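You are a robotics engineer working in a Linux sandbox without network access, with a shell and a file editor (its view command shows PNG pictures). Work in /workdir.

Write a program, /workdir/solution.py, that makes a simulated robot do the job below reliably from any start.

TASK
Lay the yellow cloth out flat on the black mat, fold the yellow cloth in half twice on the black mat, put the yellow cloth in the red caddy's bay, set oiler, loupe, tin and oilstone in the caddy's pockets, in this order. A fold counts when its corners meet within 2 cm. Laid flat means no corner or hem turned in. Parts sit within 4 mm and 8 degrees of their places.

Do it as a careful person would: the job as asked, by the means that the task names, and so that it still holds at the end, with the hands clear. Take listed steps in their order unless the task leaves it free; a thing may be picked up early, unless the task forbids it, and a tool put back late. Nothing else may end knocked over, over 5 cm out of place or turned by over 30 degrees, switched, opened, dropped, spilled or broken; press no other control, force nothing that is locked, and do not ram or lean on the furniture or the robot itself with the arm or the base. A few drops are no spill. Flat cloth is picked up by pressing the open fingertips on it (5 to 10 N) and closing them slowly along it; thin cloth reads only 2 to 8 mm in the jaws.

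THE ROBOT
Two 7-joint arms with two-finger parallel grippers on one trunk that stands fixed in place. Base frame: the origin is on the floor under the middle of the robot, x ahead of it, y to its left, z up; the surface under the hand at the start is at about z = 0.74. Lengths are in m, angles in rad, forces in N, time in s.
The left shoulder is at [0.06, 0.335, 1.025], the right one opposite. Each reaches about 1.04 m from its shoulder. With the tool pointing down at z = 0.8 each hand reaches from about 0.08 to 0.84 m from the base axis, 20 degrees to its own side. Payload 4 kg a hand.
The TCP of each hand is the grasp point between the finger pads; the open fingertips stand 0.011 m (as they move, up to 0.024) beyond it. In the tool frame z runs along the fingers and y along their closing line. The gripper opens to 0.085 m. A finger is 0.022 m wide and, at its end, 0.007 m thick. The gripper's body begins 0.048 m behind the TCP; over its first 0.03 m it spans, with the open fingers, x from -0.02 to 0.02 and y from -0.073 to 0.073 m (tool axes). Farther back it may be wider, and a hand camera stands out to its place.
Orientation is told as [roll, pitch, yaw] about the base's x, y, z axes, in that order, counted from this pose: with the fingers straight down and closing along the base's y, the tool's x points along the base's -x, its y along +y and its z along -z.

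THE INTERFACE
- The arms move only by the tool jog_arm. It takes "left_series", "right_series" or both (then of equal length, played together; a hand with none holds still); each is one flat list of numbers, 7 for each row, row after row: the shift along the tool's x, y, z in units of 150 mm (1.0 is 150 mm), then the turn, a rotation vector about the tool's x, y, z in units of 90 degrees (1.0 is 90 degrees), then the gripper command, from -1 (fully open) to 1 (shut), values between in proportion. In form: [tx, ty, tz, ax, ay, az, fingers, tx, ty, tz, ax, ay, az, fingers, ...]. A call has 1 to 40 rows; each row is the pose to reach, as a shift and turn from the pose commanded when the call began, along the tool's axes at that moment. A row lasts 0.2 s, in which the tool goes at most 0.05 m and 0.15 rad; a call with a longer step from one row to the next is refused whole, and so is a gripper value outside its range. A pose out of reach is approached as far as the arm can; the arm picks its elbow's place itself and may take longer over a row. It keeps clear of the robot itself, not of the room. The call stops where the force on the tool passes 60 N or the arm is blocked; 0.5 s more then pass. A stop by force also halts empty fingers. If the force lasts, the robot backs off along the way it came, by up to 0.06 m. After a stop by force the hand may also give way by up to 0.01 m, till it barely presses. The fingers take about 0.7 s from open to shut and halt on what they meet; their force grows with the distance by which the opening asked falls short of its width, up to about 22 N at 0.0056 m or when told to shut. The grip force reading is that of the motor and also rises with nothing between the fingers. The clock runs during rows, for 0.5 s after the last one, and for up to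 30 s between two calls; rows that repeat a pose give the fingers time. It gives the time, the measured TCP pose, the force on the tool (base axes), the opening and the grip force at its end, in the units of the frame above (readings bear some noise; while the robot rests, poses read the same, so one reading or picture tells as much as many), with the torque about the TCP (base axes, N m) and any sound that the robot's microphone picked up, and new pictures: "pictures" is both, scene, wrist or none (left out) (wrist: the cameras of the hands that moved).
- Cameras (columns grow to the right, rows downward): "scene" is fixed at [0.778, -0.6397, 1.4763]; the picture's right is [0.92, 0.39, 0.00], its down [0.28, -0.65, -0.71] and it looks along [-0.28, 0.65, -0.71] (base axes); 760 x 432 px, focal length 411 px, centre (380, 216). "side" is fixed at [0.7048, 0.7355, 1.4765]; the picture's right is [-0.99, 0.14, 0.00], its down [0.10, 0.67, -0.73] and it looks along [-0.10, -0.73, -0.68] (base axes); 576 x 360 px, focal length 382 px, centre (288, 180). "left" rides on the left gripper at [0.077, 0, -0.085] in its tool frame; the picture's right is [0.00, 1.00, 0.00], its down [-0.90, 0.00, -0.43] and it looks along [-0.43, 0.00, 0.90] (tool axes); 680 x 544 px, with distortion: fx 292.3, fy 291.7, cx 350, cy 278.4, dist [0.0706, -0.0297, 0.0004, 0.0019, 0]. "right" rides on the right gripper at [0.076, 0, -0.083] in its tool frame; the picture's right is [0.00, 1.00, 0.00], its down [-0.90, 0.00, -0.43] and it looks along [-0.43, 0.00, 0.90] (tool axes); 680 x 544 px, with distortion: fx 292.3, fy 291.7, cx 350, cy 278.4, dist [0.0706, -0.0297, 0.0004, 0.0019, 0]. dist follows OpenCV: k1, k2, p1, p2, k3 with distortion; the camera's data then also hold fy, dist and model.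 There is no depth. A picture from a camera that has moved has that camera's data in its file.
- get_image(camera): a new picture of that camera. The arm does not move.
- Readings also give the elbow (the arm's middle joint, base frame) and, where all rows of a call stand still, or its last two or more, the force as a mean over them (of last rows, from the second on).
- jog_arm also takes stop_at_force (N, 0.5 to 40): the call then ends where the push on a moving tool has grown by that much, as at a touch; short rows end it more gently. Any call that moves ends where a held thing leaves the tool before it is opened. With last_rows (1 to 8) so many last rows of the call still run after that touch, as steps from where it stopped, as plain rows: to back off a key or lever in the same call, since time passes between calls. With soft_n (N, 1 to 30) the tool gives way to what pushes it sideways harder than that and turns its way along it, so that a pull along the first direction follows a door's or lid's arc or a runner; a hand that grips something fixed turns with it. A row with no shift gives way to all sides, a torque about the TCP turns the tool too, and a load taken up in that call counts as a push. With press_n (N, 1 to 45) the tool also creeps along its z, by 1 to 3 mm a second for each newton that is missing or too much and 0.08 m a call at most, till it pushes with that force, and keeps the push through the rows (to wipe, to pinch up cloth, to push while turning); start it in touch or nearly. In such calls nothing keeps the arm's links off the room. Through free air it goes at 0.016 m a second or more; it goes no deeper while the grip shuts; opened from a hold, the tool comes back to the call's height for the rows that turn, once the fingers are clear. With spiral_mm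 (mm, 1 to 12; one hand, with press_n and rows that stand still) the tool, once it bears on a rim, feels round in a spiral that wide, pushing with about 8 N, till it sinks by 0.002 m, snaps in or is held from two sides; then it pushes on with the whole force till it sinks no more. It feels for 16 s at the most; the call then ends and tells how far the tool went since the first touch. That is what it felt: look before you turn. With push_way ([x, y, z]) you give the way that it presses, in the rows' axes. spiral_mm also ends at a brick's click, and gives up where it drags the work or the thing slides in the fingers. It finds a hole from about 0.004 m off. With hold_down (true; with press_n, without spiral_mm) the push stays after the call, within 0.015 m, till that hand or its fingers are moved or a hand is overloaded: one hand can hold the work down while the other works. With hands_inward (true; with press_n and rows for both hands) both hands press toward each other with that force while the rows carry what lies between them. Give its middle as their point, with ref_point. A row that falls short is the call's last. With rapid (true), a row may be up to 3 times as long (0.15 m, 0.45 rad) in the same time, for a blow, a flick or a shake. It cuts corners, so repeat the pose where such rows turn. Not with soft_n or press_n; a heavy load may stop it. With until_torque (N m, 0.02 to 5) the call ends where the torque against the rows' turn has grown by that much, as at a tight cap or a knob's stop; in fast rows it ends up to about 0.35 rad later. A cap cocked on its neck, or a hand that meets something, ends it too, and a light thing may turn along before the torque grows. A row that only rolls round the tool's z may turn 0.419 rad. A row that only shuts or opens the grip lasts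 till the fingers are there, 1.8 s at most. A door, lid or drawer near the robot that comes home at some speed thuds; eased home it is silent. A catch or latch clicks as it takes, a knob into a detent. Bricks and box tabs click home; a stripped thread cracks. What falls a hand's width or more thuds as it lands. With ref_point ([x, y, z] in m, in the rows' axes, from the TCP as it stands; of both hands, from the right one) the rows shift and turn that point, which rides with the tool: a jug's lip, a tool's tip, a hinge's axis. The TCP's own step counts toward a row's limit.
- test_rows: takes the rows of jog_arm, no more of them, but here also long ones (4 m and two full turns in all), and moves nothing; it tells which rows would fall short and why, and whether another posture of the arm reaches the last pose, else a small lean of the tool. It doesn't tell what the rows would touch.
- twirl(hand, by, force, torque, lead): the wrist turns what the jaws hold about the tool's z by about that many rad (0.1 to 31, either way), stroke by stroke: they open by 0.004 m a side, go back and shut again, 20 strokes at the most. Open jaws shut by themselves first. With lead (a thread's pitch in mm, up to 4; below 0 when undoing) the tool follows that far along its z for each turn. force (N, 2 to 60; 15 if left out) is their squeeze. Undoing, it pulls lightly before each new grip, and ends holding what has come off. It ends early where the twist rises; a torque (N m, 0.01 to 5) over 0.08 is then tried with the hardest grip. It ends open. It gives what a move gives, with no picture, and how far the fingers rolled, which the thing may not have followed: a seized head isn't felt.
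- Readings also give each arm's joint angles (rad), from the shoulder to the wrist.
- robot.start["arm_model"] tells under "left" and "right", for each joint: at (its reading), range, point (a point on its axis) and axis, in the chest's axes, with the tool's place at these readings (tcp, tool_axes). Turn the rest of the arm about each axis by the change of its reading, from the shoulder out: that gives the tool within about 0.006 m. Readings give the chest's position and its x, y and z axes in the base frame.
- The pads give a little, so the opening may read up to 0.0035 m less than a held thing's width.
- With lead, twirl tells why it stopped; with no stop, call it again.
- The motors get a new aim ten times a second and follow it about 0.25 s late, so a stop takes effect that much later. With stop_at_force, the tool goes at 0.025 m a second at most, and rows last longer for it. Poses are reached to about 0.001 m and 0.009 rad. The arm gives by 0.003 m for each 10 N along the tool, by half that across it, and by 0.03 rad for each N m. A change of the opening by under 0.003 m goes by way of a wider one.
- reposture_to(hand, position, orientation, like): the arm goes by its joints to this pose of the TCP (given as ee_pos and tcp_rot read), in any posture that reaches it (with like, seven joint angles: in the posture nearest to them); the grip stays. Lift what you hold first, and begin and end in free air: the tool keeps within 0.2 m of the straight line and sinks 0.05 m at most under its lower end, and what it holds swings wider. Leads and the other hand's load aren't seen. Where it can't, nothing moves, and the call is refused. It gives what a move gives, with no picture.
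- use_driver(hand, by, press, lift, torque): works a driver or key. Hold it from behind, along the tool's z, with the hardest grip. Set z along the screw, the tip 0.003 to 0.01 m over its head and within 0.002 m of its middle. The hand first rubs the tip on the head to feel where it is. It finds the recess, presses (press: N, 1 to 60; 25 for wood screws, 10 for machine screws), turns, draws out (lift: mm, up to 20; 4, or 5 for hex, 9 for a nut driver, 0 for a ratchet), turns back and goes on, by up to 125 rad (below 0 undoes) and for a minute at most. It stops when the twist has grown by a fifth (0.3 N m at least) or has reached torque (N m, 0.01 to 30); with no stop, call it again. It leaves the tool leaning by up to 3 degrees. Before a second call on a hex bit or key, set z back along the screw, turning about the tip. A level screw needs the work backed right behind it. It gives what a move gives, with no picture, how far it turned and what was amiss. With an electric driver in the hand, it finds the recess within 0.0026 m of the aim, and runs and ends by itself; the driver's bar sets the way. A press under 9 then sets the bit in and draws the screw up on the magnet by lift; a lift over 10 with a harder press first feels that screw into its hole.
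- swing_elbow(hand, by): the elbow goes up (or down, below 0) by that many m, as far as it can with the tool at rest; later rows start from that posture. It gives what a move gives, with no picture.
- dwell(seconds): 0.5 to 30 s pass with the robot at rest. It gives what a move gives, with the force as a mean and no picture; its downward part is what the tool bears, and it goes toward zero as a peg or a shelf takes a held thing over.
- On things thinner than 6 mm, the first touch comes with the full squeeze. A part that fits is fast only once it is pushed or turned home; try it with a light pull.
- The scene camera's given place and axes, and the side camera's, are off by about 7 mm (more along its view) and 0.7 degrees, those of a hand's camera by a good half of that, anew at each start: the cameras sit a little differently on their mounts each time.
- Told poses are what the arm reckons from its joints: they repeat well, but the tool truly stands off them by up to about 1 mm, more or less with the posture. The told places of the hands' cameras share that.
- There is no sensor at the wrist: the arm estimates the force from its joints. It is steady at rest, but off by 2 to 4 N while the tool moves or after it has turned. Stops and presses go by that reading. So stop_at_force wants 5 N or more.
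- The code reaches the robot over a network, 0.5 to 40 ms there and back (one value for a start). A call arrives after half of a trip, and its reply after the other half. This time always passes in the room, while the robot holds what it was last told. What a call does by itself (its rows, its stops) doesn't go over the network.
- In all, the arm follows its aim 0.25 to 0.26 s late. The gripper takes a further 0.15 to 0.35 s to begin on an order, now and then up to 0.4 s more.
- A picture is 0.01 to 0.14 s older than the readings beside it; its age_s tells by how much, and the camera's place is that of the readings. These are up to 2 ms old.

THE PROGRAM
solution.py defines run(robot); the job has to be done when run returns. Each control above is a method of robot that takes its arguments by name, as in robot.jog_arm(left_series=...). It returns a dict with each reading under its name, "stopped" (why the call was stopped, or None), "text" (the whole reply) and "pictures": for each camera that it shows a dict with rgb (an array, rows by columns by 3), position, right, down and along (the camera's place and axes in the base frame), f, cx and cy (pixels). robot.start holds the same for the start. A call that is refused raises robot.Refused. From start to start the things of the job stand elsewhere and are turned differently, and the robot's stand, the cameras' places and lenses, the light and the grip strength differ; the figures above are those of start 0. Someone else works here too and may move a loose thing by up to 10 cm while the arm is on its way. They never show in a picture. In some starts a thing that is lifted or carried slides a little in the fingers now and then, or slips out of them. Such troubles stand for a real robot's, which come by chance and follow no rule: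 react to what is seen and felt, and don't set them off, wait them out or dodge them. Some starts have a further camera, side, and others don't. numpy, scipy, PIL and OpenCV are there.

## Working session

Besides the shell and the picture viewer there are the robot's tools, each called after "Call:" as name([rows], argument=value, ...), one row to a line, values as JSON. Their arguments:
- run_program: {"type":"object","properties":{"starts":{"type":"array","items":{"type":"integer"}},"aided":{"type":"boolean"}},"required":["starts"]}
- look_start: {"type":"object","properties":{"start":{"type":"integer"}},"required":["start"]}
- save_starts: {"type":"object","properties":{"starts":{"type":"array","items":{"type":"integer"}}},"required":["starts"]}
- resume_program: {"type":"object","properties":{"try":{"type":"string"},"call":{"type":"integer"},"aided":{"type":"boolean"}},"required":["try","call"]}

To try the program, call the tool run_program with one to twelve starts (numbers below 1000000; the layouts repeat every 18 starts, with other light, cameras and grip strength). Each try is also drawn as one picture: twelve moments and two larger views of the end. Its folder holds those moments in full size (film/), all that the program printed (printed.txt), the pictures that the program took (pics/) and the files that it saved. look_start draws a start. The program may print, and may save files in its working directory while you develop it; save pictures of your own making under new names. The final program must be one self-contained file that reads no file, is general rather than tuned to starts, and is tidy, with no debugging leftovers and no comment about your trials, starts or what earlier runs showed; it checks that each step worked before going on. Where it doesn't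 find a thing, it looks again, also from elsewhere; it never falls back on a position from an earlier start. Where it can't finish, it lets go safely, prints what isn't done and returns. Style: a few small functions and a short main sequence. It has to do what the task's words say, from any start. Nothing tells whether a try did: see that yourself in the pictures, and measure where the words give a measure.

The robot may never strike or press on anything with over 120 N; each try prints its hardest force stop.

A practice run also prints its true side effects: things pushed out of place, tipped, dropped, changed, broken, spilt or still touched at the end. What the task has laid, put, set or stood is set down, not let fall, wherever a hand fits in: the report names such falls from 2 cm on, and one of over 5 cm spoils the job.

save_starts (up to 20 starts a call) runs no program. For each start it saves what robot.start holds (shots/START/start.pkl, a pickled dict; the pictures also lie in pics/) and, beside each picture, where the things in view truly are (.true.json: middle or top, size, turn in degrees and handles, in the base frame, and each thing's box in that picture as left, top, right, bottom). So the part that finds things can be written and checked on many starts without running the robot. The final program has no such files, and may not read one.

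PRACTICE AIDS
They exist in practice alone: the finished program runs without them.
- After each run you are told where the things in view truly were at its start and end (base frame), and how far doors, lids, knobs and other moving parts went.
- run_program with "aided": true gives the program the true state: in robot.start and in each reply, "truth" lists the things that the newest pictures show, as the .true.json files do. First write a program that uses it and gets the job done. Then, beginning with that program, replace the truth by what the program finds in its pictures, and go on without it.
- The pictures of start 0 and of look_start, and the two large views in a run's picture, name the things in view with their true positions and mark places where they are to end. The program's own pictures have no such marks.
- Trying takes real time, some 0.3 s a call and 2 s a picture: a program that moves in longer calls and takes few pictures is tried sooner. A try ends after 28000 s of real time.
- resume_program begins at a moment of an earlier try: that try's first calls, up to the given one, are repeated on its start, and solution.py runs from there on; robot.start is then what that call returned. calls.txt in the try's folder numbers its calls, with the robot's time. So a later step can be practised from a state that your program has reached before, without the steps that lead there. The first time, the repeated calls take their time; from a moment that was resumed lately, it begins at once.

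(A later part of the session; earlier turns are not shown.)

Call:
run_program(starts=[19,21,25,27,28,29,31,32,34,35,23,30], aided=true)

```text
start 19: the program ran to its end; ended at 148 s after 101 calls; force stops 0; side effects: none; picture: runs/048_start19/film.png
truly, at the start (base frame, m): yellow cloth middle [0.387, -0.197, 0.756], its own corners [[0.313, -0.264, 0.741], [0.369, -0.156, 0.741], [0.421, -0.118, 0.762], [0.328, -0.276, 0.744]], 25% lying open; black mat top [0.67, 0.095, 0.743], turned -90.0 degrees; red caddy's bay top [0.732, -0.26, 0.744], turned -90.0 degrees; black loupe middle [0.413, -0.075, 0.76], turned -11.0 degrees; small oiler middle [0.525, -0.432, 0.799], turned 89.0 degrees; marking blue tin middle [0.468, -0.208, 0.756], turned -169.0 degrees; orange oilstone middle [0.483, -0.337, 0.752], turned 46.0 degrees; blue lead middle [0.562, -0.525, 0.746]; blue plug middle [0.682, -0.483, 0.751], turned -90.0 degrees; red caddy middle [0.7, -0.26, 0.755], turned -90.0 degrees; blue plug middle [0.682, -0.567, 0.751], turned -90.0 degrees; yellow lead middle [0.562, -0.675, 0.746]; yellow plug middle [0.682, -0.633, 0.751], turned -90.0 degrees
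truly, at the end (base frame, m): yellow cloth middle [0.387, -0.197, 0.756], its own corners [[0.313, -0.264, 0.741], [0.369, -0.156, 0.741], [0.421, -0.117, 0.762], [0.328, -0.276, 0.744]], 25% lying open; black mat top [0.67, 0.095, 0.743], turned -90.0 degrees; red caddy's bay top [0.732, -0.26, 0.744], turned -90.0 degrees; black loupe middle [0.413, -0.075, 0.76], turned -11.0 degrees; small oiler middle [0.599, -0.166, 0.803], turned 101.0 degrees; marking blue tin middle [0.599, -0.263, 0.76], turned -151.0 degrees; orange oilstone middle [0.6, -0.339, 0.756], turned -90.0 degrees; red caddy middle [0.7, -0.26, 0.755], turned -90.0 degrees; blue lead middle [0.562, -0.525, 0.746]; blue plug middle [0.682, -0.483, 0.751], turned -90.0 degrees; blue plug middle [0.682, -0.567, 0.751], turned -90.0 degrees; yellow plug middle [0.682, -0.633, 0.751], turned -90.0 degrees; yellow lead middle [0.562, -0.675, 0.746]; yellow plug middle [0.682, -0.717, 0.751], turned -90.0 degrees

start 21: the program ran to its end; ended at 146 s after 88 calls; force stops 0; side effects: none; picture: runs/048_start21/film.png
truly, at the start (base frame, m): yellow cloth middle [0.337, -0.179, 0.756], its own corners [[0.263, -0.23, 0.741], [0.301, -0.14, 0.741], [0.37, -0.068, 0.761], [0.303, -0.265, 0.741]], 25% lying open; black mat top [0.72, 0.095, 0.743], turned -90.0 degrees; red caddy's bay top [0.782, -0.26, 0.744], turned -90.0 degrees; black loupe middle [0.528, -0.195, 0.76], turned -29.0 degrees; small oiler middle [0.474, -0.399, 0.799], turned 82.0 degrees; marking blue tin middle [0.449, -0.262, 0.756], turned -29.0 degrees; orange oilstone middle [0.459, -0.115, 0.752], turned -27.0 degrees; red caddy middle [0.75, -0.26, 0.755], turned -90.0 degrees; blue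 lead middle [0.612, -0.525, 0.746]; blue plug middle [0.732, -0.483, 0.751], turned -90.0 degrees
truly, at the end (base frame, m): yellow cloth middle [0.337, -0.179, 0.756], its own corners [[0.263, -0.23, 0.741], [0.301, -0.14, 0.741], [0.37, -0.068, 0.761], [0.303, -0.265, 0.741]], 25% lying open; black mat top [0.72, 0.095, 0.743], turned -90.0 degrees; red caddy's bay top [0.782, -0.26, 0.744], turned -90.0 degrees; black loupe middle [0.65, -0.21, 0.764], turned 38.0 degrees; small oiler middle [0.649, -0.167, 0.803], turned 92.0 degrees; marking blue tin middle [0.65, -0.261, 0.76], turned -4.0 degrees; orange oilstone middle [0.651, -0.337, 0.756], turned -90.0 degrees; red caddy middle [0.75, -0.26, 0.755], turned -90.0 degrees; blue lead middle [0.612, -0.525, 0.746]; blue plug middle [0.732, -0.483, 0.751], turned -90.0 degrees; blue plug middle [0.732, -0.567, 0.751], turned -90.0 degrees; yellow plug middle [0.732, -0.633, 0.751], turned -90.0 degrees; yellow lead middle [0.612, -0.675, 0.746]; yellow plug middle [0.732, -0.717, 0.751], turned -90.0 degrees

start 25: the program ran to its end; ended at 151 s after 101 calls; force stops 0; side effects: none; picture: runs/048_start25/film.png
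truly, at the start (base frame, m): yellow cloth middle [0.344, -0.173, 0.757], its own corners [[0.271, -0.233, 0.741], [0.3, -0.135, 0.741], [0.358, -0.042, 0.741], [0.314, -0.218, 0.742]], 26% lying open; black mat top [0.67, 0.145, 0.743], turned -90.0 degrees; red caddy's bay top [0.732, -0.21, 0.744], turned -90.0 degrees; black loupe middle [0.477, -0.125, 0.76], turned -107.0 degrees; small oiler middle [0.412, -0.244, 0.799], turned 134.0 degrees; marking blue tin middle [0.39, 0.03, 0.756], turned 131.0 degrees; orange oilstone middle [0.524, -0.311, 0.752], turned 108.0 degrees; red caddy middle [0.7, -0.21, 0.755], turned -90.0 degrees; blue lead middle [0.562, -0.475, 0.746]; blue plug middle [0.682, -0.433, 0.751], turned -90.0 degrees; blue plug middle [0.682, -0.517, 0.751], turned -90.0 degrees
truly, at the end (base frame, m): yellow cloth middle [0.344, -0.174, 0.757], its own corners [[0.271, -0.233, 0.741], [0.299, -0.135, 0.741], [0.358, -0.042, 0.741], [0.314, -0.217, 0.742]], 26% lying open; black mat top [0.67, 0.145, 0.743], turned -90.0 degrees; red caddy's bay top [0.732, -0.21, 0.744], turned -90.0 degrees; black loupe middle [0.477, -0.125, 0.76], turned -107.0 degrees; small oiler middle [0.6, -0.116, 0.803], turned 119.0 degrees; marking blue tin middle [0.6, -0.213, 0.76], turned 119.0 degrees; orange oilstone middle [0.6, -0.287, 0.756], turned -90.0 degrees; red caddy middle [0.7, -0.21, 0.755], turned -90.0 degrees; blue lead middle [0.562, -0.475, 0.746]; blue plug middle [0.682, -0.433, 0.751], turned -90.0 degrees; blue plug middle [0.682, -0.517, 0.751], turned -90.0 degrees; yellow plug middle [0.682, -0.583, 0.751], turned -90.0 degrees; yellow lead middle [0.562, -0.625, 0.746]; yellow plug middle [0.682, -0.667, 0.751], turned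 -90.0 degrees

start 27: the program ran to its end; ended at 179 s after 105 calls; force stops 0; side effects: none; picture: runs/048_start27/film.png
truly, at the start (base frame, m): yellow cloth middle [0.379, -0.13, 0.755], its own corners [[0.304, -0.185, 0.741], [0.339, -0.092, 0.741], [0.421, -0.088, 0.771], [0.358, -0.227, 0.743]], 24% lying open; black mat top [0.72, 0.095, 0.743], turned -90.0 degrees; red caddy's bay top [0.782, -0.26, 0.744], turned -90.0 degrees; black loupe middle [0.479, 0.055, 0.76], turned -4.0 degrees; small oiler middle [0.398, -0.283, 0.799], turned 116.0 degrees; marking blue tin middle [0.54, -0.157, 0.756], turned 31.0 degrees; orange oilstone middle [0.525, -0.259, 0.752], turned 44.0 degrees; red caddy middle [0.75, -0.26, 0.755], turned -90.0 degrees; blue lead middle [0.612, -0.525, 0.746]; blue plug middle [0.732, -0.483, 0.751], turned -90.0 degrees
truly, at the end (base frame, m): yellow cloth middle [0.379, -0.13, 0.755], its own corners [[0.304, -0.185, 0.741], [0.339, -0.092, 0.741], [0.421, -0.088, 0.771], [0.358, -0.227, 0.743]], 24% lying open; black mat top [0.72, 0.095, 0.743], turned -90.0 degrees; red caddy's bay top [0.782, -0.26, 0.744], turned -90.0 degrees; black loupe middle [0.65, -0.211, 0.764], turned 43.0 degrees; small oiler middle [0.65, -0.166, 0.803], turned 107.0 degrees; marking blue tin middle [0.65, -0.262, 0.76], turned 47.0 degrees; orange oilstone middle [0.651, -0.337, 0.756], turned 90.0 degrees; red caddy middle [0.75, -0.26, 0.755], turned -90.0 degrees; blue lead middle [0.612, -0.525, 0.746]; blue plug middle [0.732, -0.483, 0.751], turned -90.0 degrees; blue plug middle [0.732, -0.567, 0.751], turned -90.0 degrees; yellow plug middle [0.732, -0.633, 0.751], turned -90.0 degrees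; yellow lead middle [0.612, -0.675, 0.746]; yellow plug middle [0.732, -0.717, 0.751], turned -90.0 degrees

start 28: the program ran to its end; ended at 155 s after 98 calls; force stops 0; side effects: none; picture: runs/048_start28/film.png
truly, at the start (base frame, m): yellow cloth middle [0.409, -0.223, 0.755], its own corners [[0.346, -0.279, 0.741], [0.377, -0.17, 0.741], [0.416, -0.092, 0.757], [0.388, -0.239, 0.763]], 25% lying open; black mat top [0.72, 0.045, 0.743], turned -90.0 degrees; red caddy's bay top [0.782, -0.31, 0.744], turned -90.0 degrees; black loupe middle [0.56, -0.207, 0.76], turned -164.0 degrees; small oiler middle [0.518, -0.422, 0.799], turned -11.0 degrees; marking blue tin middle [0.447, -0.137, 0.756], turned 132.0 degrees; orange oilstone middle [0.529, -0.295, 0.752], turned 117.0 degrees; red caddy middle [0.75, -0.31, 0.755], turned -90.0 degrees; blue lead middle [0.612, -0.575, 0.746]
truly, at the end (base frame, m): yellow cloth middle [0.41, -0.223, 0.755], its own corners [[0.346, -0.279, 0.741], [0.377, -0.17, 0.741], [0.421, -0.089, 0.741], [0.388, -0.239, 0.763]], 26% lying open; black mat top [0.72, 0.045, 0.743], turned -90.0 degrees; red caddy's bay top [0.782, -0.31, 0.744], turned -90.0 degrees; black loupe middle [0.65, -0.261, 0.764], turned -85.0 degrees; small oiler middle [0.65, -0.216, 0.803], turned -1.0 degrees; marking blue tin middle [0.516, -0.179, 0.756], turned -127.0 degrees; orange oilstone middle [0.65, -0.387, 0.756], turned 89.0 degrees; red caddy middle [0.75, -0.31, 0.755], turned -90.0 degrees; blue lead middle [0.612, -0.575, 0.746]; blue plug middle [0.732, -0.533, 0.751], turned -90.0 degrees; blue plug middle [0.732, -0.617, 0.751], turned -90.0 degrees; yellow plug middle [0.732,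 -0.683, 0.751], turned -90.0 degrees; yellow lead middle [0.612, -0.725, 0.746]; yellow plug middle [0.732, -0.767, 0.751], turned -90.0 degrees

start 29: the program ran to its end; ended at 141 s after 87 calls; force stops 0; side effects: none; picture: runs/048_start29/film.png
truly, at the start (base frame, m): yellow cloth middle [0.393, -0.125, 0.758], its own corners [[0.315, -0.175, 0.741], [0.37, -0.07, 0.741], [0.437, -0.071, 0.75], [0.369, -0.164, 0.742]], 23% lying open; black mat top [0.72, 0.195, 0.743], turned -90.0 degrees; red caddy's bay top [0.782, -0.16, 0.744], turned -90.0 degrees; black loupe middle [0.536, -0.071, 0.76], turned -142.0 degrees; small oiler middle [0.52, -0.268, 0.799], turned 79.0 degrees; marking blue tin middle [0.63, -0.327, 0.756], turned -1.0 degrees; orange oilstone middle [0.556, -0.188, 0.752], turned 179.0 degrees; red caddy middle [0.75, -0.16, 0.755], turned -90.0 degrees; blue lead middle [0.612, -0.425, 0.746]; blue plug middle [0.732, -0.383, 0.751], turned -90.0 degrees
truly, at the end (base frame, m): yellow cloth middle [0.393, -0.125, 0.758], its own corners [[0.315, -0.175, 0.741], [0.37, -0.07, 0.741], [0.437, -0.071, 0.75], [0.369, -0.164, 0.742]], 23% lying open; black mat top [0.72, 0.195, 0.743], turned -90.0 degrees; red caddy's bay top [0.782, -0.16, 0.744], turned -90.0 degrees; black loupe middle [0.65, -0.111, 0.764], turned -81.0 degrees; small oiler middle [0.649, -0.067, 0.803], turned 71.0 degrees; marking blue tin middle [0.649, -0.163, 0.76], turned 35.0 degrees; orange oilstone middle [0.65, -0.237, 0.756], turned -90.0 degrees; blue lead middle [0.612, -0.425, 0.746]; red caddy middle [0.75, -0.16, 0.755], turned -90.0 degrees; blue plug middle [0.732, -0.383, 0.751], turned -90.0 degrees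; blue plug middle [0.732, -0.467, 0.751], turned -90.0 degrees; yellow plug middle [0.732, -0.533, 0.751], turned -90.0 degrees; yellow lead middle [0.612, -0.575, 0.746]; yellow plug middle [0.732, -0.617, 0.751], turned -90.0 degrees

start 31: the program ran to its end; ended at 159 s after 102 calls; force stops 0; side effects: none; picture: runs/048_start31/film.png
truly, at the start (base frame, m): yellow cloth middle [0.315, -0.14, 0.76], its own corners [[0.217, -0.176, 0.741], [0.268, -0.093, 0.741], [0.365, -0.067, 0.741], [0.307, -0.218, 0.762]], 23% lying open; black mat top [0.67, 0.145, 0.743], turned -90.0 degrees; red caddy's bay top [0.732, -0.21, 0.744], turned -90.0 degrees; black loupe middle [0.513, -0.33, 0.76], turned -19.0 degrees; small oiler middle [0.484, -0.193, 0.799], turned 30.0 degrees; marking blue tin middle [0.355, -0.02, 0.756], turned -70.0 degrees; orange oilstone middle [0.417, -0.31, 0.752], turned -154.0 degrees; red caddy middle [0.7, -0.21, 0.755], turned -90.0 degrees; blue lead middle [0.562, -0.475, 0.746]; blue plug middle [0.682, -0.433, 0.751], turned -90.0 degrees; blue plug middle [0.682, -0.517, 0.751], turned -90.0 degrees
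truly, at the end (base frame, m): yellow cloth middle [0.315, -0.14, 0.76], its own corners [[0.217, -0.176, 0.741], [0.268, -0.093, 0.741], [0.365, -0.067, 0.741], [0.307, -0.218, 0.762]], 23% lying open; black mat top [0.67, 0.145, 0.743], turned -90.0 degrees; red caddy's bay top [0.732, -0.21, 0.744], turned -90.0 degrees; black loupe middle [0.6, -0.162, 0.764], turned 71.0 degrees; small oiler middle [0.599, -0.117, 0.803], turned -3.0 degrees; marking blue tin middle [0.6, -0.213, 0.76], turned -80.0 degrees; orange oilstone middle [0.6, -0.287, 0.756], turned -90.0 degrees; red caddy middle [0.7, -0.21, 0.755], turned -90.0 degrees; blue lead middle [0.562, -0.475, 0.746]; blue plug middle [0.682, -0.433, 0.751], turned -90.0 degrees; blue plug middle [0.682, -0.517, 0.751], turned -90.0 degrees; yellow plug middle [0.682, -0.583, 0.751], turned -90.0 degrees; yellow lead middle [0.562, -0.625, 0.746]; yellow plug middle [0.682, -0.667, 0.751], turned -90.0 degrees

start 32: the program ran to its end; ended at 141 s after 87 calls; force stops 0; side effects: none; picture: runs/048_start32/film.png
truly, at the start (base frame, m): yellow cloth middle [0.397, -0.173, 0.759], its own corners [[0.308, -0.206, 0.741], [0.352, -0.119, 0.744], [0.445, -0.121, 0.744], [0.361, -0.208, 0.742]], 23% lying open; black mat top [0.72, 0.095, 0.743], turned -90.0 degrees; red caddy's bay top [0.782, -0.26, 0.744], turned -90.0 degrees; black loupe middle [0.442, -0.276, 0.76], turned 171.0 degrees; small oiler middle [0.568, -0.306, 0.799], turned 81.0 degrees; marking blue tin middle [0.44, -0.363, 0.756], turned -64.0 degrees; orange oilstone middle [0.524, -0.23, 0.752], turned -129.0 degrees; blue lead middle [0.612, -0.525, 0.746]; red caddy middle [0.75, -0.26,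 0.755], turned -90.0 degrees; blue plug middle [0.732, -0.483, 0.751], turned -90.0 degrees; blue plug middle [0.732, -0.567, 0.751], turned -90.0 degrees; yellow lead middle [0.612, -0.675, 0.746]
truly, at the end (base frame, m): yellow cloth middle [0.397, -0.173, 0.759], its own corners [[0.308, -0.206, 0.741], [0.352, -0.119, 0.744], [0.445, -0.121, 0.744], [0.361, -0.208, 0.742]], 23% lying open; black mat top [0.72, 0.095, 0.743], turned -90.0 degrees; red caddy's bay top [0.782, -0.26, 0.744], turned -90.0 degrees; black loupe middle [0.65, -0.211, 0.764], turned -104.0 degrees; small oiler middle [0.649, -0.166, 0.803], turned 78.0 degrees; marking blue tin middle [0.65, -0.262, 0.76], turned -23.0 degrees; orange oilstone middle [0.651, -0.337, 0.756], turned 90.0 degrees; red caddy middle [0.75, -0.26, 0.755], turned -90.0 degrees; blue lead middle [0.612, -0.525, 0.746]; blue plug middle [0.732, -0.483, 0.751], turned -90.0 degrees; blue plug middle [0.732, -0.567, 0.751], turned -90.0 degrees; yellow plug middle [0.732, -0.633, 0.751], turned -90.0 degrees; yellow lead middle [0.612, -0.675, 0.746]; yellow plug middle [0.732, -0.717, 0.751], turned -90.0 degrees

start 34: the program ran to its end; ended at 146 s after 87 calls; force stops 0; side effects: none; picture: runs/048_start34/film.png
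truly, at the start (base frame, m): yellow cloth middle [0.395, -0.125, 0.76], its own corners [[0.307, -0.175, 0.741], [0.362, -0.078, 0.741], [0.443, -0.043, 0.792], [0.338, -0.154, 0.742]], 24% lying open; black mat top [0.72, 0.195, 0.743], turned -90.0 degrees; red caddy's bay top [0.782, -0.16, 0.744], turned -90.0 degrees; black loupe middle [0.515, -0.321, 0.76], turned -103.0 degrees; small oiler middle [0.483, -0.163, 0.799], turned -166.0 degrees; marking blue tin middle [0.451, -0.048, 0.756], turned 23.0 degrees; orange oilstone middle [0.55, -0.078, 0.752], turned -78.0 degrees; blue lead middle [0.612, -0.425, 0.746]; red caddy middle [0.75, -0.16, 0.755], turned -90.0 degrees; blue plug middle [0.732, -0.383, 0.751], turned -90.0 degrees; blue plug middle [0.732, -0.467, 0.751], turned -90.0 degrees; yellow lead middle [0.612, -0.575, 0.746]
truly, at the end (base frame, m): yellow cloth middle [0.395, -0.123, 0.758], its own corners [[0.307, -0.175, 0.741], [0.364, -0.077, 0.741], [0.443, -0.005, 0.776], [0.338, -0.154, 0.742]], 27% lying open; black mat top [0.72, 0.195, 0.743], turned -90.0 degrees; red caddy's bay top [0.782, -0.16, 0.744], turned -90.0 degrees; black loupe middle [0.649, -0.11, 0.764], turned -13.0 degrees; small oiler middle [0.65, -0.066, 0.803], turned 172.0 degrees; marking blue tin middle [0.649, -0.161, 0.76], turned 23.0 degrees; orange oilstone middle [0.649, -0.237, 0.756], turned -90.0 degrees; red caddy middle [0.75, -0.16, 0.755], turned -90.0 degrees; blue lead middle [0.612, -0.425, 0.746]; blue plug middle [0.732, -0.383, 0.751], turned -90.0 degrees; blue plug middle [0.732, -0.467, 0.751], turned -90.0 degrees; yellow plug middle [0.732, -0.533, 0.751], turned -90.0 degrees; yellow lead middle [0.612, -0.575, 0.746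]; yellow plug middle [0.732, -0.617, 0.751], turned -90.0 degrees

start 35: the program ran to its end; ended at 258 s after 179 calls; force stops 0; side effects: none; picture: runs/048_start35/film.png
truly, at the start (base frame, m): yellow cloth middle [0.42, -0.213, 0.761], its own corners [[0.353, -0.276, 0.741], [0.368, -0.197, 0.741], [0.455, -0.15, 0.767], [0.416, -0.289, 0.787]], 22% lying open; black mat top [0.72, 0.145, 0.743], turned -90.0 degrees; red caddy's bay top [0.782, -0.21, 0.744], turned -90.0 degrees; black loupe middle [0.324, -0.191, 0.76], turned 128.0 degrees; small oiler middle [0.445, -0.358, 0.799], turned 45.0 degrees; marking blue tin middle [0.524, -0.263, 0.756], turned 178.0 degrees; orange oilstone middle [0.484, -0.149, 0.752], turned 42.0 degrees; blue lead middle [0.612, -0.475, 0.746]; red caddy middle [0.75, -0.21, 0.755], turned -90.0 degrees; blue plug middle [0.732, -0.433, 0.751], turned -90.0 degrees
truly, at the end (base frame, m): yellow cloth middle [0.42, -0.213, 0.761], its own corners [[0.353, -0.276, 0.741], [0.368, -0.197, 0.741], [0.455, -0.15, 0.766], [0.416, -0.289, 0.786]], 22% lying open; black mat top [0.72, 0.145, 0.743], turned -90.0 degrees; red caddy's bay top [0.782, -0.21, 0.744], turned -90.0 degrees; black loupe middle [0.324, -0.191, 0.76], turned 128.0 degrees; small oiler middle [0.65, -0.116, 0.803], turned 48.0 degrees; marking blue tin middle [0.649, -0.212, 0.76], turned -155.0 degrees; orange oilstone middle [0.65, -0.287, 0.756], turned 90.0 degrees; red caddy middle [0.75, -0.21, 0.755], turned -90.0 degrees; blue lead middle [0.612, -0.475, 0.746]; blue plug middle [0.732, -0.433, 0.751], turned -90.0 degrees; blue plug middle [0.732, -0.517, 0.751], turned -90.0 degrees; yellow plug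 middle [0.732, -0.583, 0.751], turned -90.0 degrees; yellow lead middle [0.612, -0.625, 0.746]

start 23: the program ran to its end; ended at 138 s after 87 calls; force stops 0; side effects: none; picture: runs/048_start23/film.png
truly, at the start (base frame, m): yellow cloth middle [0.45, -0.132, 0.758], its own corners [[0.361, -0.167, 0.741], [0.409, -0.091, 0.741], [0.519, -0.04, 0.743], [0.396, -0.17, 0.742]], 24% lying open; black mat top [0.72, 0.195, 0.743], turned -90.0 degrees; red caddy's bay top [0.782, -0.16, 0.744], turned -90.0 degrees; black loupe middle [0.476, -0.024, 0.76], turned 109.0 degrees; small oiler middle [0.556, -0.087, 0.799], turned 7.0 degrees; marking blue tin middle [0.431, -0.286, 0.756], turned 38.0 degrees; orange oilstone middle [0.698, -0.329, 0.752], turned -23.0 degrees; red caddy middle [0.75, -0.16, 0.755], turned -90.0 degrees; blue lead middle [0.612, -0.425, 0.746]; blue plug middle [0.732, -0.383, 0.751], turned -90.0 degrees
truly, at the end (base frame, m): yellow cloth middle [0.45, -0.132, 0.757], its own corners [[0.361, -0.167, 0.741], [0.409, -0.091, 0.741], [0.518, -0.04, 0.741], [0.396, -0.17, 0.742]], 24% lying open; black mat top [0.72, 0.195, 0.743], turned -90.0 degrees; red caddy's bay top [0.782, -0.16, 0.744], turned -90.0 degrees; black loupe middle [0.65, -0.11, 0.764], turned 162.0 degrees; small oiler middle [0.651, -0.067, 0.803], turned -20.0 degrees; marking blue tin middle [0.649, -0.161, 0.76], turned 67.0 degrees; orange oilstone middle [0.65, -0.237, 0.756], turned 90.0 degrees; red caddy middle [0.75, -0.16, 0.755], turned -90.0 degrees; blue lead middle [0.612, -0.425, 0.746]; blue plug middle [0.732, -0.383, 0.751], turned -90.0 degrees; blue plug middle [0.732, -0.467, 0.751], turned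 -90.0 degrees; yellow plug middle [0.732, -0.533, 0.751], turned -90.0 degrees; yellow lead middle [0.612, -0.575, 0.746]; yellow plug middle [0.732, -0.617, 0.751], turned -90.0 degrees

start 30: the program ran to its end; ended at 119 s after 79 calls; force stops 0; side effects: none; picture: runs/048_start30/film.png
truly, at the start (base frame, m): yellow cloth middle [0.378, -0.676, 0.765], its own corners [[0.318, -0.703, 0.741], [0.355, -0.626, 0.741], [0.404, -0.618, 0.784], [0.318, -0.728, 0.743]], 22% lying open; black mat top [0.67, -0.355, 0.743], turned -90.0 degrees; red caddy's bay top [0.732, -0.71, 0.744], turned -90.0 degrees; black loupe middle [0.39, -0.595, 0.76], turned -40.0 degrees; small oiler middle [0.386, -0.829, 0.799], turned 84.0 degrees; marking blue tin middle [0.505, -0.611, 0.756], turned 117.0 degrees; orange oilstone middle [0.421, -0.703, 0.752], turned -179.0 degrees
truly, at the end (base frame, m): yellow cloth middle [0.378, -0.676, 0.765], its own corners [[0.318, -0.703, 0.741], [0.355, -0.626, 0.741], [0.404, -0.618, 0.784], [0.318, -0.728, 0.743]], 22% lying open; black mat top [0.67, -0.355, 0.743], turned -90.0 degrees; red caddy's bay top [0.732, -0.71, 0.744], turned -90.0 degrees; black loupe middle [0.39, -0.595, 0.76], turned -40.0 degrees; small oiler middle [0.599, -0.617, 0.803], turned 144.0 degrees; marking blue tin middle [0.6, -0.712, 0.76], turned -166.0 degrees; orange oilstone middle [0.421, -0.703, 0.752], turned -179.0 degrees
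```

```bash
cd /workdir; for r in runs/048_*; do echo "== $r $(grep -c '^DONE' $r/log.txt)"; grep -E "^(PART|POCKET|Failure|EXC|[A-Za-z]*Error|UNWIND)|spiral|MISS" $r/log.txt | sed -E 's/\[[-0-9.]+, [-0-9.]+, [-0-9.]+\] err//; s/share //' | cut -c1-90 | tr '\n' ';' | cut -c1-1300; echo; done | head -c 9000
```

```text
== runs/048_start19 3
PART oiler #28  [-3.0, -0.6] [0.74, 0.858] 0 over 0.4 0.92;POCKET oiler [-0.3  0.7 -0. ] -1.0 1.0;PART oiler #39  [-2.2, -1.2] [0.744, 0.862] 0 over 0.1 1.0;PART loupe #44  [-3.3, -4.0] [0.74, 0.78] 0 over 1.6 0.58;PART loupe #49  [-3.0, -3.9] [0.74, 0.78] 0 over 1.6 0.52;PART loupe #54  [-3.1, -4.0] [0.74, 0.78] 0 over 1.7 0.58;PART loupe #59  [-2.8, -4.1] [0.74, 0.78] 0 over -16.5 0.81;PART loupe #64  [-3.2, -4.1] [0.74, 0.78] 0 over 1.8 0.67;PART loupe #69  [-3.0, -4.1] [0.74, 0.78] 0 over 1.9 0.6;Failure the loupe does not sit in its pocket;PART tin #74  [-2.2, -1.0] [0.74, 0.772] 0 over 0.5 1.0;POCKET tin [ 0.1 -1.6  0. ] -0.9 0.98;PART tin #85  [-2.6, -0.3] [0.744, 0.776] 0 over -0.4 1.0;PART oilstone #90  [-2.8, -1.5] [0.74, 0.765] 0 over 0.4 1.0;POCKET oilstone [ 1.8  1.  16. ] -1.0 1.0;PART oilstone #101  [-3.2, -0.0] [0.744, 0.769] 0 over 0.7 1.0;

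== runs/048_start21 4
PART oiler #28  [0.0, 0.5] [0.74, 0.858] 0 over 0.2 0.96;POCKET oiler [-0.1  0.7  0. ] -1.0 0.96;PART oiler #39  [0.3, 0.4] [0.744, 0.862] 0 over -0.3 1.0;PART loupe #44  [-0.3, -0.3] [0.74, 0.78] 0 over 0.6 0.67;POCKET loupe [-1.3 -1.1 -0. ] -0.4 0.92;PART loupe #55  [-0.2, 0.9] [0.744, 0.784] 0 over -0.5 1.0;PART tin #60  [-0.4, -0.0] [0.74, 0.772] 0 over 0.4 1.0;POCKET tin [0.3 0.2 0. ] -1.0 0.9;PART tin #71  [0.1, 1.1] [0.744, 0.776] 0 over -0.5 1.0;PART oilstone #76  [-0.3, 0.9] [0.74, 0.765] 0 over -0.0 1.0;POCKET oilstone [1.1 0.1 5.1] -0.7 0.88;  #84 t=139.2 real=226 {'press_n': 8, 'spiral_mm': 5, 'push_way': [-0.003999989333365791, ;PART oilstone #88  [-0.5, 0.2] [0.744, 0.769] 0 over 0.4 1.0;

== runs/048_start23 4
PART oiler #28  [-0.1, 0.5] [0.74, 0.858] 0 over 0.4 1.0;POCKET oiler [-0.1  1.3  0. ] -1.2 0.88;PART oiler #39  [0.3, 1.1] [0.744, 0.862] 0 over -0.0 0.98;PART loupe #44  [0.1, 0.0] [0.74, 0.78] 0 over -0.1 0.79;POCKET loupe [-0.9 -0.9  0. ] -0.4 1.0;PART loupe #55  [0.9, 0.8] [0.744, 0.784] 0 over -0.4 1.0;PART tin #60  [0.8, 1.3] [0.74, 0.772] 0 over 0.2 1.0;POCKET tin [-0.  -0.1 -0. ] -0.7 1.0;PART tin #71  [0.5, 0.1] [0.744, 0.776] 0 over -0.5 1.0;PART oilstone #76  [1.3, 0.1] [0.74, 0.765] 0 over 0.2 1.0;POCKET oilstone [-0.1  0.4  4.3] -0.6 0.98;PART oilstone #87  [0.3, 0.2] [0.744, 0.769] 0 over 0.8 1.0;

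== runs/048_start25 3
PART oiler #28  [1.0, 1.0] [0.74, 0.858] 0 over 0.4 1.0;POCKET oiler [-0.6  0.9 -0. ] -1.1 1.0;PART oiler #39  [1.0, 0.4] [0.744, 0.862] 0 over -0.1 0.94;PART loupe #44  [2.1, -2.2] [0.74, 0.78] 0 over 2.1 0.27;PART loupe #49  [2.7, -2.5] [0.74, 0.78] 0 over 2.4 0.44;PART loupe #54  [-0.7, -5.1] [0.74, 0.78] 0 over 0.5 0.08;PART loupe #59  [0.1, 0.7] [0.74, 0.78] 0 over 0.8 0.42;PART loupe #64  [1.6, -1.1] [0.74, 0.78] 0 over 1.0 0.23;PART loupe #69  [0.8, 0.1] [0.74, 0.78] 0 over 0.6 0.46;Failure the loupe does not sit in its pocket;PART tin #74  [0.6, 1.2] [0.74, 0.772] 0 over 0.4 1.0;POCKET tin [-0.  -0.9 -0. ] -0.9 0.98;PART tin #85  [1.5, 1.1] [0.744, 0.776] 0 over -0.5 1.0;PART oilstone #90  [2.1, 0.6] [0.74, 0.765] 0 over 0.2 1.0;POCKET oilstone [-0.6  0.5  5.2] -0.5 0.85;PART oilstone #101  [1.1, 0.3] [0.744, 0.769] 0 over 0.8 1.0;

== runs/048_start27 4
PART oiler #28  [0.8, 0.2] [0.74, 0.858] 0 over 0.4 1.0;POCKET oiler [-0.9  1.2 -0. ] -1.1 0.94;PART oiler #39  [0.4, 0.3] [0.744, 0.862] 0 over -0.2 1.0;PART loupe #44  [0.1, -0.2] [0.74, 0.78] 0 over 0.6 0.73;POCKET loupe [-0.8 -0.3  0. ] -0.4 1.0;PART loupe #55  [1.4, -0.4] [0.744, 0.784] 0 over -0.7 1.0;PART tin #60  [0.1, -0.6] [0.74, 0.772] 0 over 0.3 1.0;POCKET tin [ 0.4 -0.8 -0. ] -1.0 0.96;PART tin #71  [0.9, -0.4] [0.744, 0.776] 0 over -0.6 1.0;PART oilstone #76  [-0.0, 0.1] [0.74, 0.765] 0 over 0.1 1.0;POCKET oilstone [ 0.3 -1.2 -0.4] -1.5 0.9;PART oilstone #94  [0.3, -0.2] [0.74, 0.765] 0 over 0.1 1.0;POCKET oilstone [-1.5  0.6 16.3] -0.7 0.94;PART oilstone #105  [0.4, -0.5] [0.744, 0.769] 0 over 0.6 1.0;

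== runs/048_start28 3
PART oiler #28  [0.6, 1.7] [0.74, 0.858] 0 over 0.4 1.0;POCKET oiler [-0.   0.9 -0. ] -1.1 0.98;PART oiler #39  [-0.5, 1.7] [0.744, 0.862] 0 over -0.2 1.0;PART loupe #44  [-0.0, 1.2] [0.74, 0.78] 0 over 0.5 0.75;POCKET loupe [-0.7 -0.8  0. ] -0.2 0.96;PART loupe #55  [-0.7, 1.0] [0.744, 0.784] 0 over -0.4 1.0;PART tin #60  [0.4, 1.2] [0.74, 0.772] 0 over 0.2 1.0;  #64 t=106.3 real=195  | r [0.57, -0.329, 0.847, 0.611, -0.003, 0.0] gap=0.0 F=[0.4, -3.7;Failure the tin was not found;PART oilstone #87  [0.7, 1.9] [0.74, 0.765] 0 over 0.2 1.0;POCKET oilstone [-0.1  0.8 11.1] -0.5 0.85;PART oilstone #98  [-0.0, 0.5] [0.744, 0.769] 0 over 0.3 1.0;

== runs/048_start29 4
PART oiler #28  [0.6, -0.0] [0.74, 0.858] 0 over 0.3 1.0;POCKET oiler [-0.7  0.8 -0. ] -1.1 0.9;PART oiler #39  [0.7, -0.6] [0.744, 0.862] 0 over -0.2 1.0;PART loupe #44  [0.8, -1.1] [0.74, 0.78] 0 over 0.7 0.75;POCKET loupe [-0.7 -0.9 -0. ] -0.5 1.0;PART loupe #55  [1.0, -0.2] [0.744, 0.784] 0 over -0.3 1.0;PART tin #60  [0.3, -0.3] [0.74, 0.772] 0 over 0.3 1.0;POCKET tin [ 0.3  0.  -0. ] -1.0 0.9;PART tin #71  [1.0, -0.4] [0.744, 0.776] 0 over -0.5 1.0;PART oilstone #76  [0.4, -0.9] [0.74, 0.765] 0 over 0.1 1.0;POCKET oilstone [-0.   0.2  5. ] -0.7 0.92;PART oilstone #87  [-0.1, -0.6] [0.744, 0.769] 0 over 0.5 1.0;

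== runs/048_start30 2
PART oiler #28  [-0.5, -0.5] [0.74, 0.858] 0 over 0.3 0.98;POCKET oiler [0.2 1.4 0. ] -1.1 0.9;PART oiler #39  [0.2, -0.5] [0.744, 0.862] 0 over -0.1 1.0;Failure the loupe was not found;PART tin #56  [0.4, 0.0] [0.74, 0.772] 0 over 0.4 1.0;POCKET tin [ 0.1 -0.5 -0. ] -1.0 0.9;PART tin #67  [0.2, -0.1] [0.744, 0.776] 0 over -0.5 1.0;Failure the oilstone was not found;

== runs/048_start31 4
PART oiler #28  [1.3, 0.2] [0.74, 0.858] 0 over 0.4 1.0;PART oiler #43  [1.7, 0.5] [0.74, 0.858] 0 over 0.4 1.0;POCKET oiler [-1.3  0.6  0. ] -1.0 0.96;PART oiler #54  [1.6, 0.2] [0.744, 0.862] 0 over 0.0 0.96;PART loupe #59  [1.8, 0.5] [0.74, 0.78] 0 over 0.8 0.92;POCKET loupe [-0.5 -0.3 -0. ] -0.3 1.0;PART loupe #70  [1.9, 1.0] [0.744, 0.784] 0 over -0.6 1.0;PART tin #75  [1.6, 0.0] [0.74, 0.772] 0 over 0.5 1.0;POCKET tin [ 0.4 -0.5  0. ] -1.0 0.94;PART tin #86  [1.5, 0.3] [0.744, 0.776] 0 over -0.5 1.0;PART oilstone #91  [1.4, -0.3] [0.74, 0.765] 0 over 0.1 1.0;POCKET oilstone [-0.1  0.8  6. ] -0.6 0.85;PART oilstone #102  [1.2, 0.4] [0.744, 0.769] 0 over 0.8 1.0;

== runs/048_start32 4
PART oiler #28  [0.5, -0.0] [0.74, 0.858] 0 over 0.4 1.0;POCKET oiler [ 0.3  1.2 -0. ] -1.0 0.94;PART oiler #39  [0.2, -0.5] [0.744, 0.862] 0 over -0.2 1.0;PART loupe #44  [-0.7, -0.3] [0.74, 0.78] 0 over 0.6 0.67;POCKET loupe [-1.8 -1.2 -0. ] -0.4 1.0;PART loupe #55  [0.3, -0.1] [0.744, 0.784] 0 over -0.6 1.0;PART tin #60  [-0.3, -0.5] [0.74, 0.772] 0 over 0.4 1.0;POCKET tin [ 1.4  0.5 -0. ] -0.9 0.85;PART tin #71  [-0.2, 0.0] [0.744, 0.776] 0 over -0.5 1.0;PART oilstone #76  [-0.3, -0.3] [0.74, 0.765] 0 over 0.1 1.0;POCKET oilstone [ 0.8 -0.9  7.6] -0.6 0.94;PART oilstone #87  [-0.1, -0.8] [0.744, 0.769] 0 over 0.6 1.0;

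== runs/048_start34 4
PART oiler #28  [-0.8, 0.2] [0.74, 0.858] 0 over 0.5 1.0;POCKET oiler [-0.2  1.7 -0. ] -1.0 0.9;PART oiler #39  [-0.2, 1.3] [0.744, 0.862] 0 over -0.0 1.0;PART loupe #44  [0.5, -3.4] [0.74, 0.78] 0 over 0.4 0.6;POCKET loupe [ 0.  -1.7 -0. ] -0.3 0.98;PART loupe #55  [0.2, 1.2] [0.744, 0.784] 0 over -0.3 1.0;PART tin #60  [-0.1, 1.0] [0.74, 0.772] 0 over 0.4 0.81;POCKET tin [-0.2  0.2  0. ] -1.0 0.9;PART tin #71  [0.0, 0.7] [0.744, 0.776] 0 over -0.5 1.0;PART oilstone #76  [0.2, 0.1] [0.74, 0.765] 0 over 0.1 1.0;POCKET oilstone [ 0.  -0.1  2.8] -0.5 0.9;PART oilstone #87  [0.1, 0.4] [0.744, 0.769] 0 over 0.6 1.0;

== runs/048_start35 3
PART oiler #28  [0.7, 1.1] [0.74, 0.858] 0 over 0.4 1.0;POCKET oiler [ 0.5  1.1 -0. ] -1.0 0.98;PART oiler #39  [0.7, 0.6] [0.744, 0.862] 0 over -0.2 0.98;  #43 t=71.8 real=135  | r [0.292, -0.209, 0.921, 0.499, 0.329, 0.177] gap=0.0476 F=[-0.2,;PART loupe #44  [1.0, 0.3] [0.74, 0.78] 0 over 0.7 0.71;  #45 t=73.2 real=139  | r [0.298, -0.206, 0.914, 0.5, 0.328, 0.179] gap=0.0476 F=[-1.6, -;  #47 t=75.2 real=142  | r [0.301, -0.204, 0.908, 0.499, 0.32, 0.176] gap=0.0316 F=[0.3, -;  #48 t=76.4 real=144  | r [0.302, -0.204, 0.905, 0.499, 0.32, 0.176] gap=0.0 F=[0.6, -0.4;  #58 t=92.3 real=169  | r [0.291, -0.21, 0.921, 0.5, 0.328, 0.175] gap=0.0476 F=[-0.6, -0;PART loupe #59  [0.5, 0.2] [0.74, 0.78] 0 over 1.0 0.65;  #60 t=93.2 real=172  | r [0.296, -0.207, 0.914, 0.5, 0.327, 0.174] gap=0.0476 F=[-0.8, -;  #62 t=95.2 real=174  | r [0.3, -0.205, 0.908, 0.499, 0.32, 0.172] gap=0.0316 F=[0.3, 1.2;  #63 t=96.4 real=176  | r [0.3, -0.204, 0.905, 0.499, 0.318, 0.171] gap=0.0 F=[1.0, -0.4,;  #72 t=110.5 real=199  | r [0.291, -0.209, 0.923, 0.502, 0.323, 0.179] gap=0.0467 F=[1.4,;  #73 t=111.3 real=201  | r [0.291, -0.209, 0.922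, 0.502, 0.323, 0.18] gap=0.0467 F=[1.1, ;PART loupe #74  [1.0, 0.2] [0.74, 0.78] 0 over 0.5 0.81;  #75 t=112.5 real=204  | r [0.296, -0.206, 0.915, 0.503, 0.322, 0.
```

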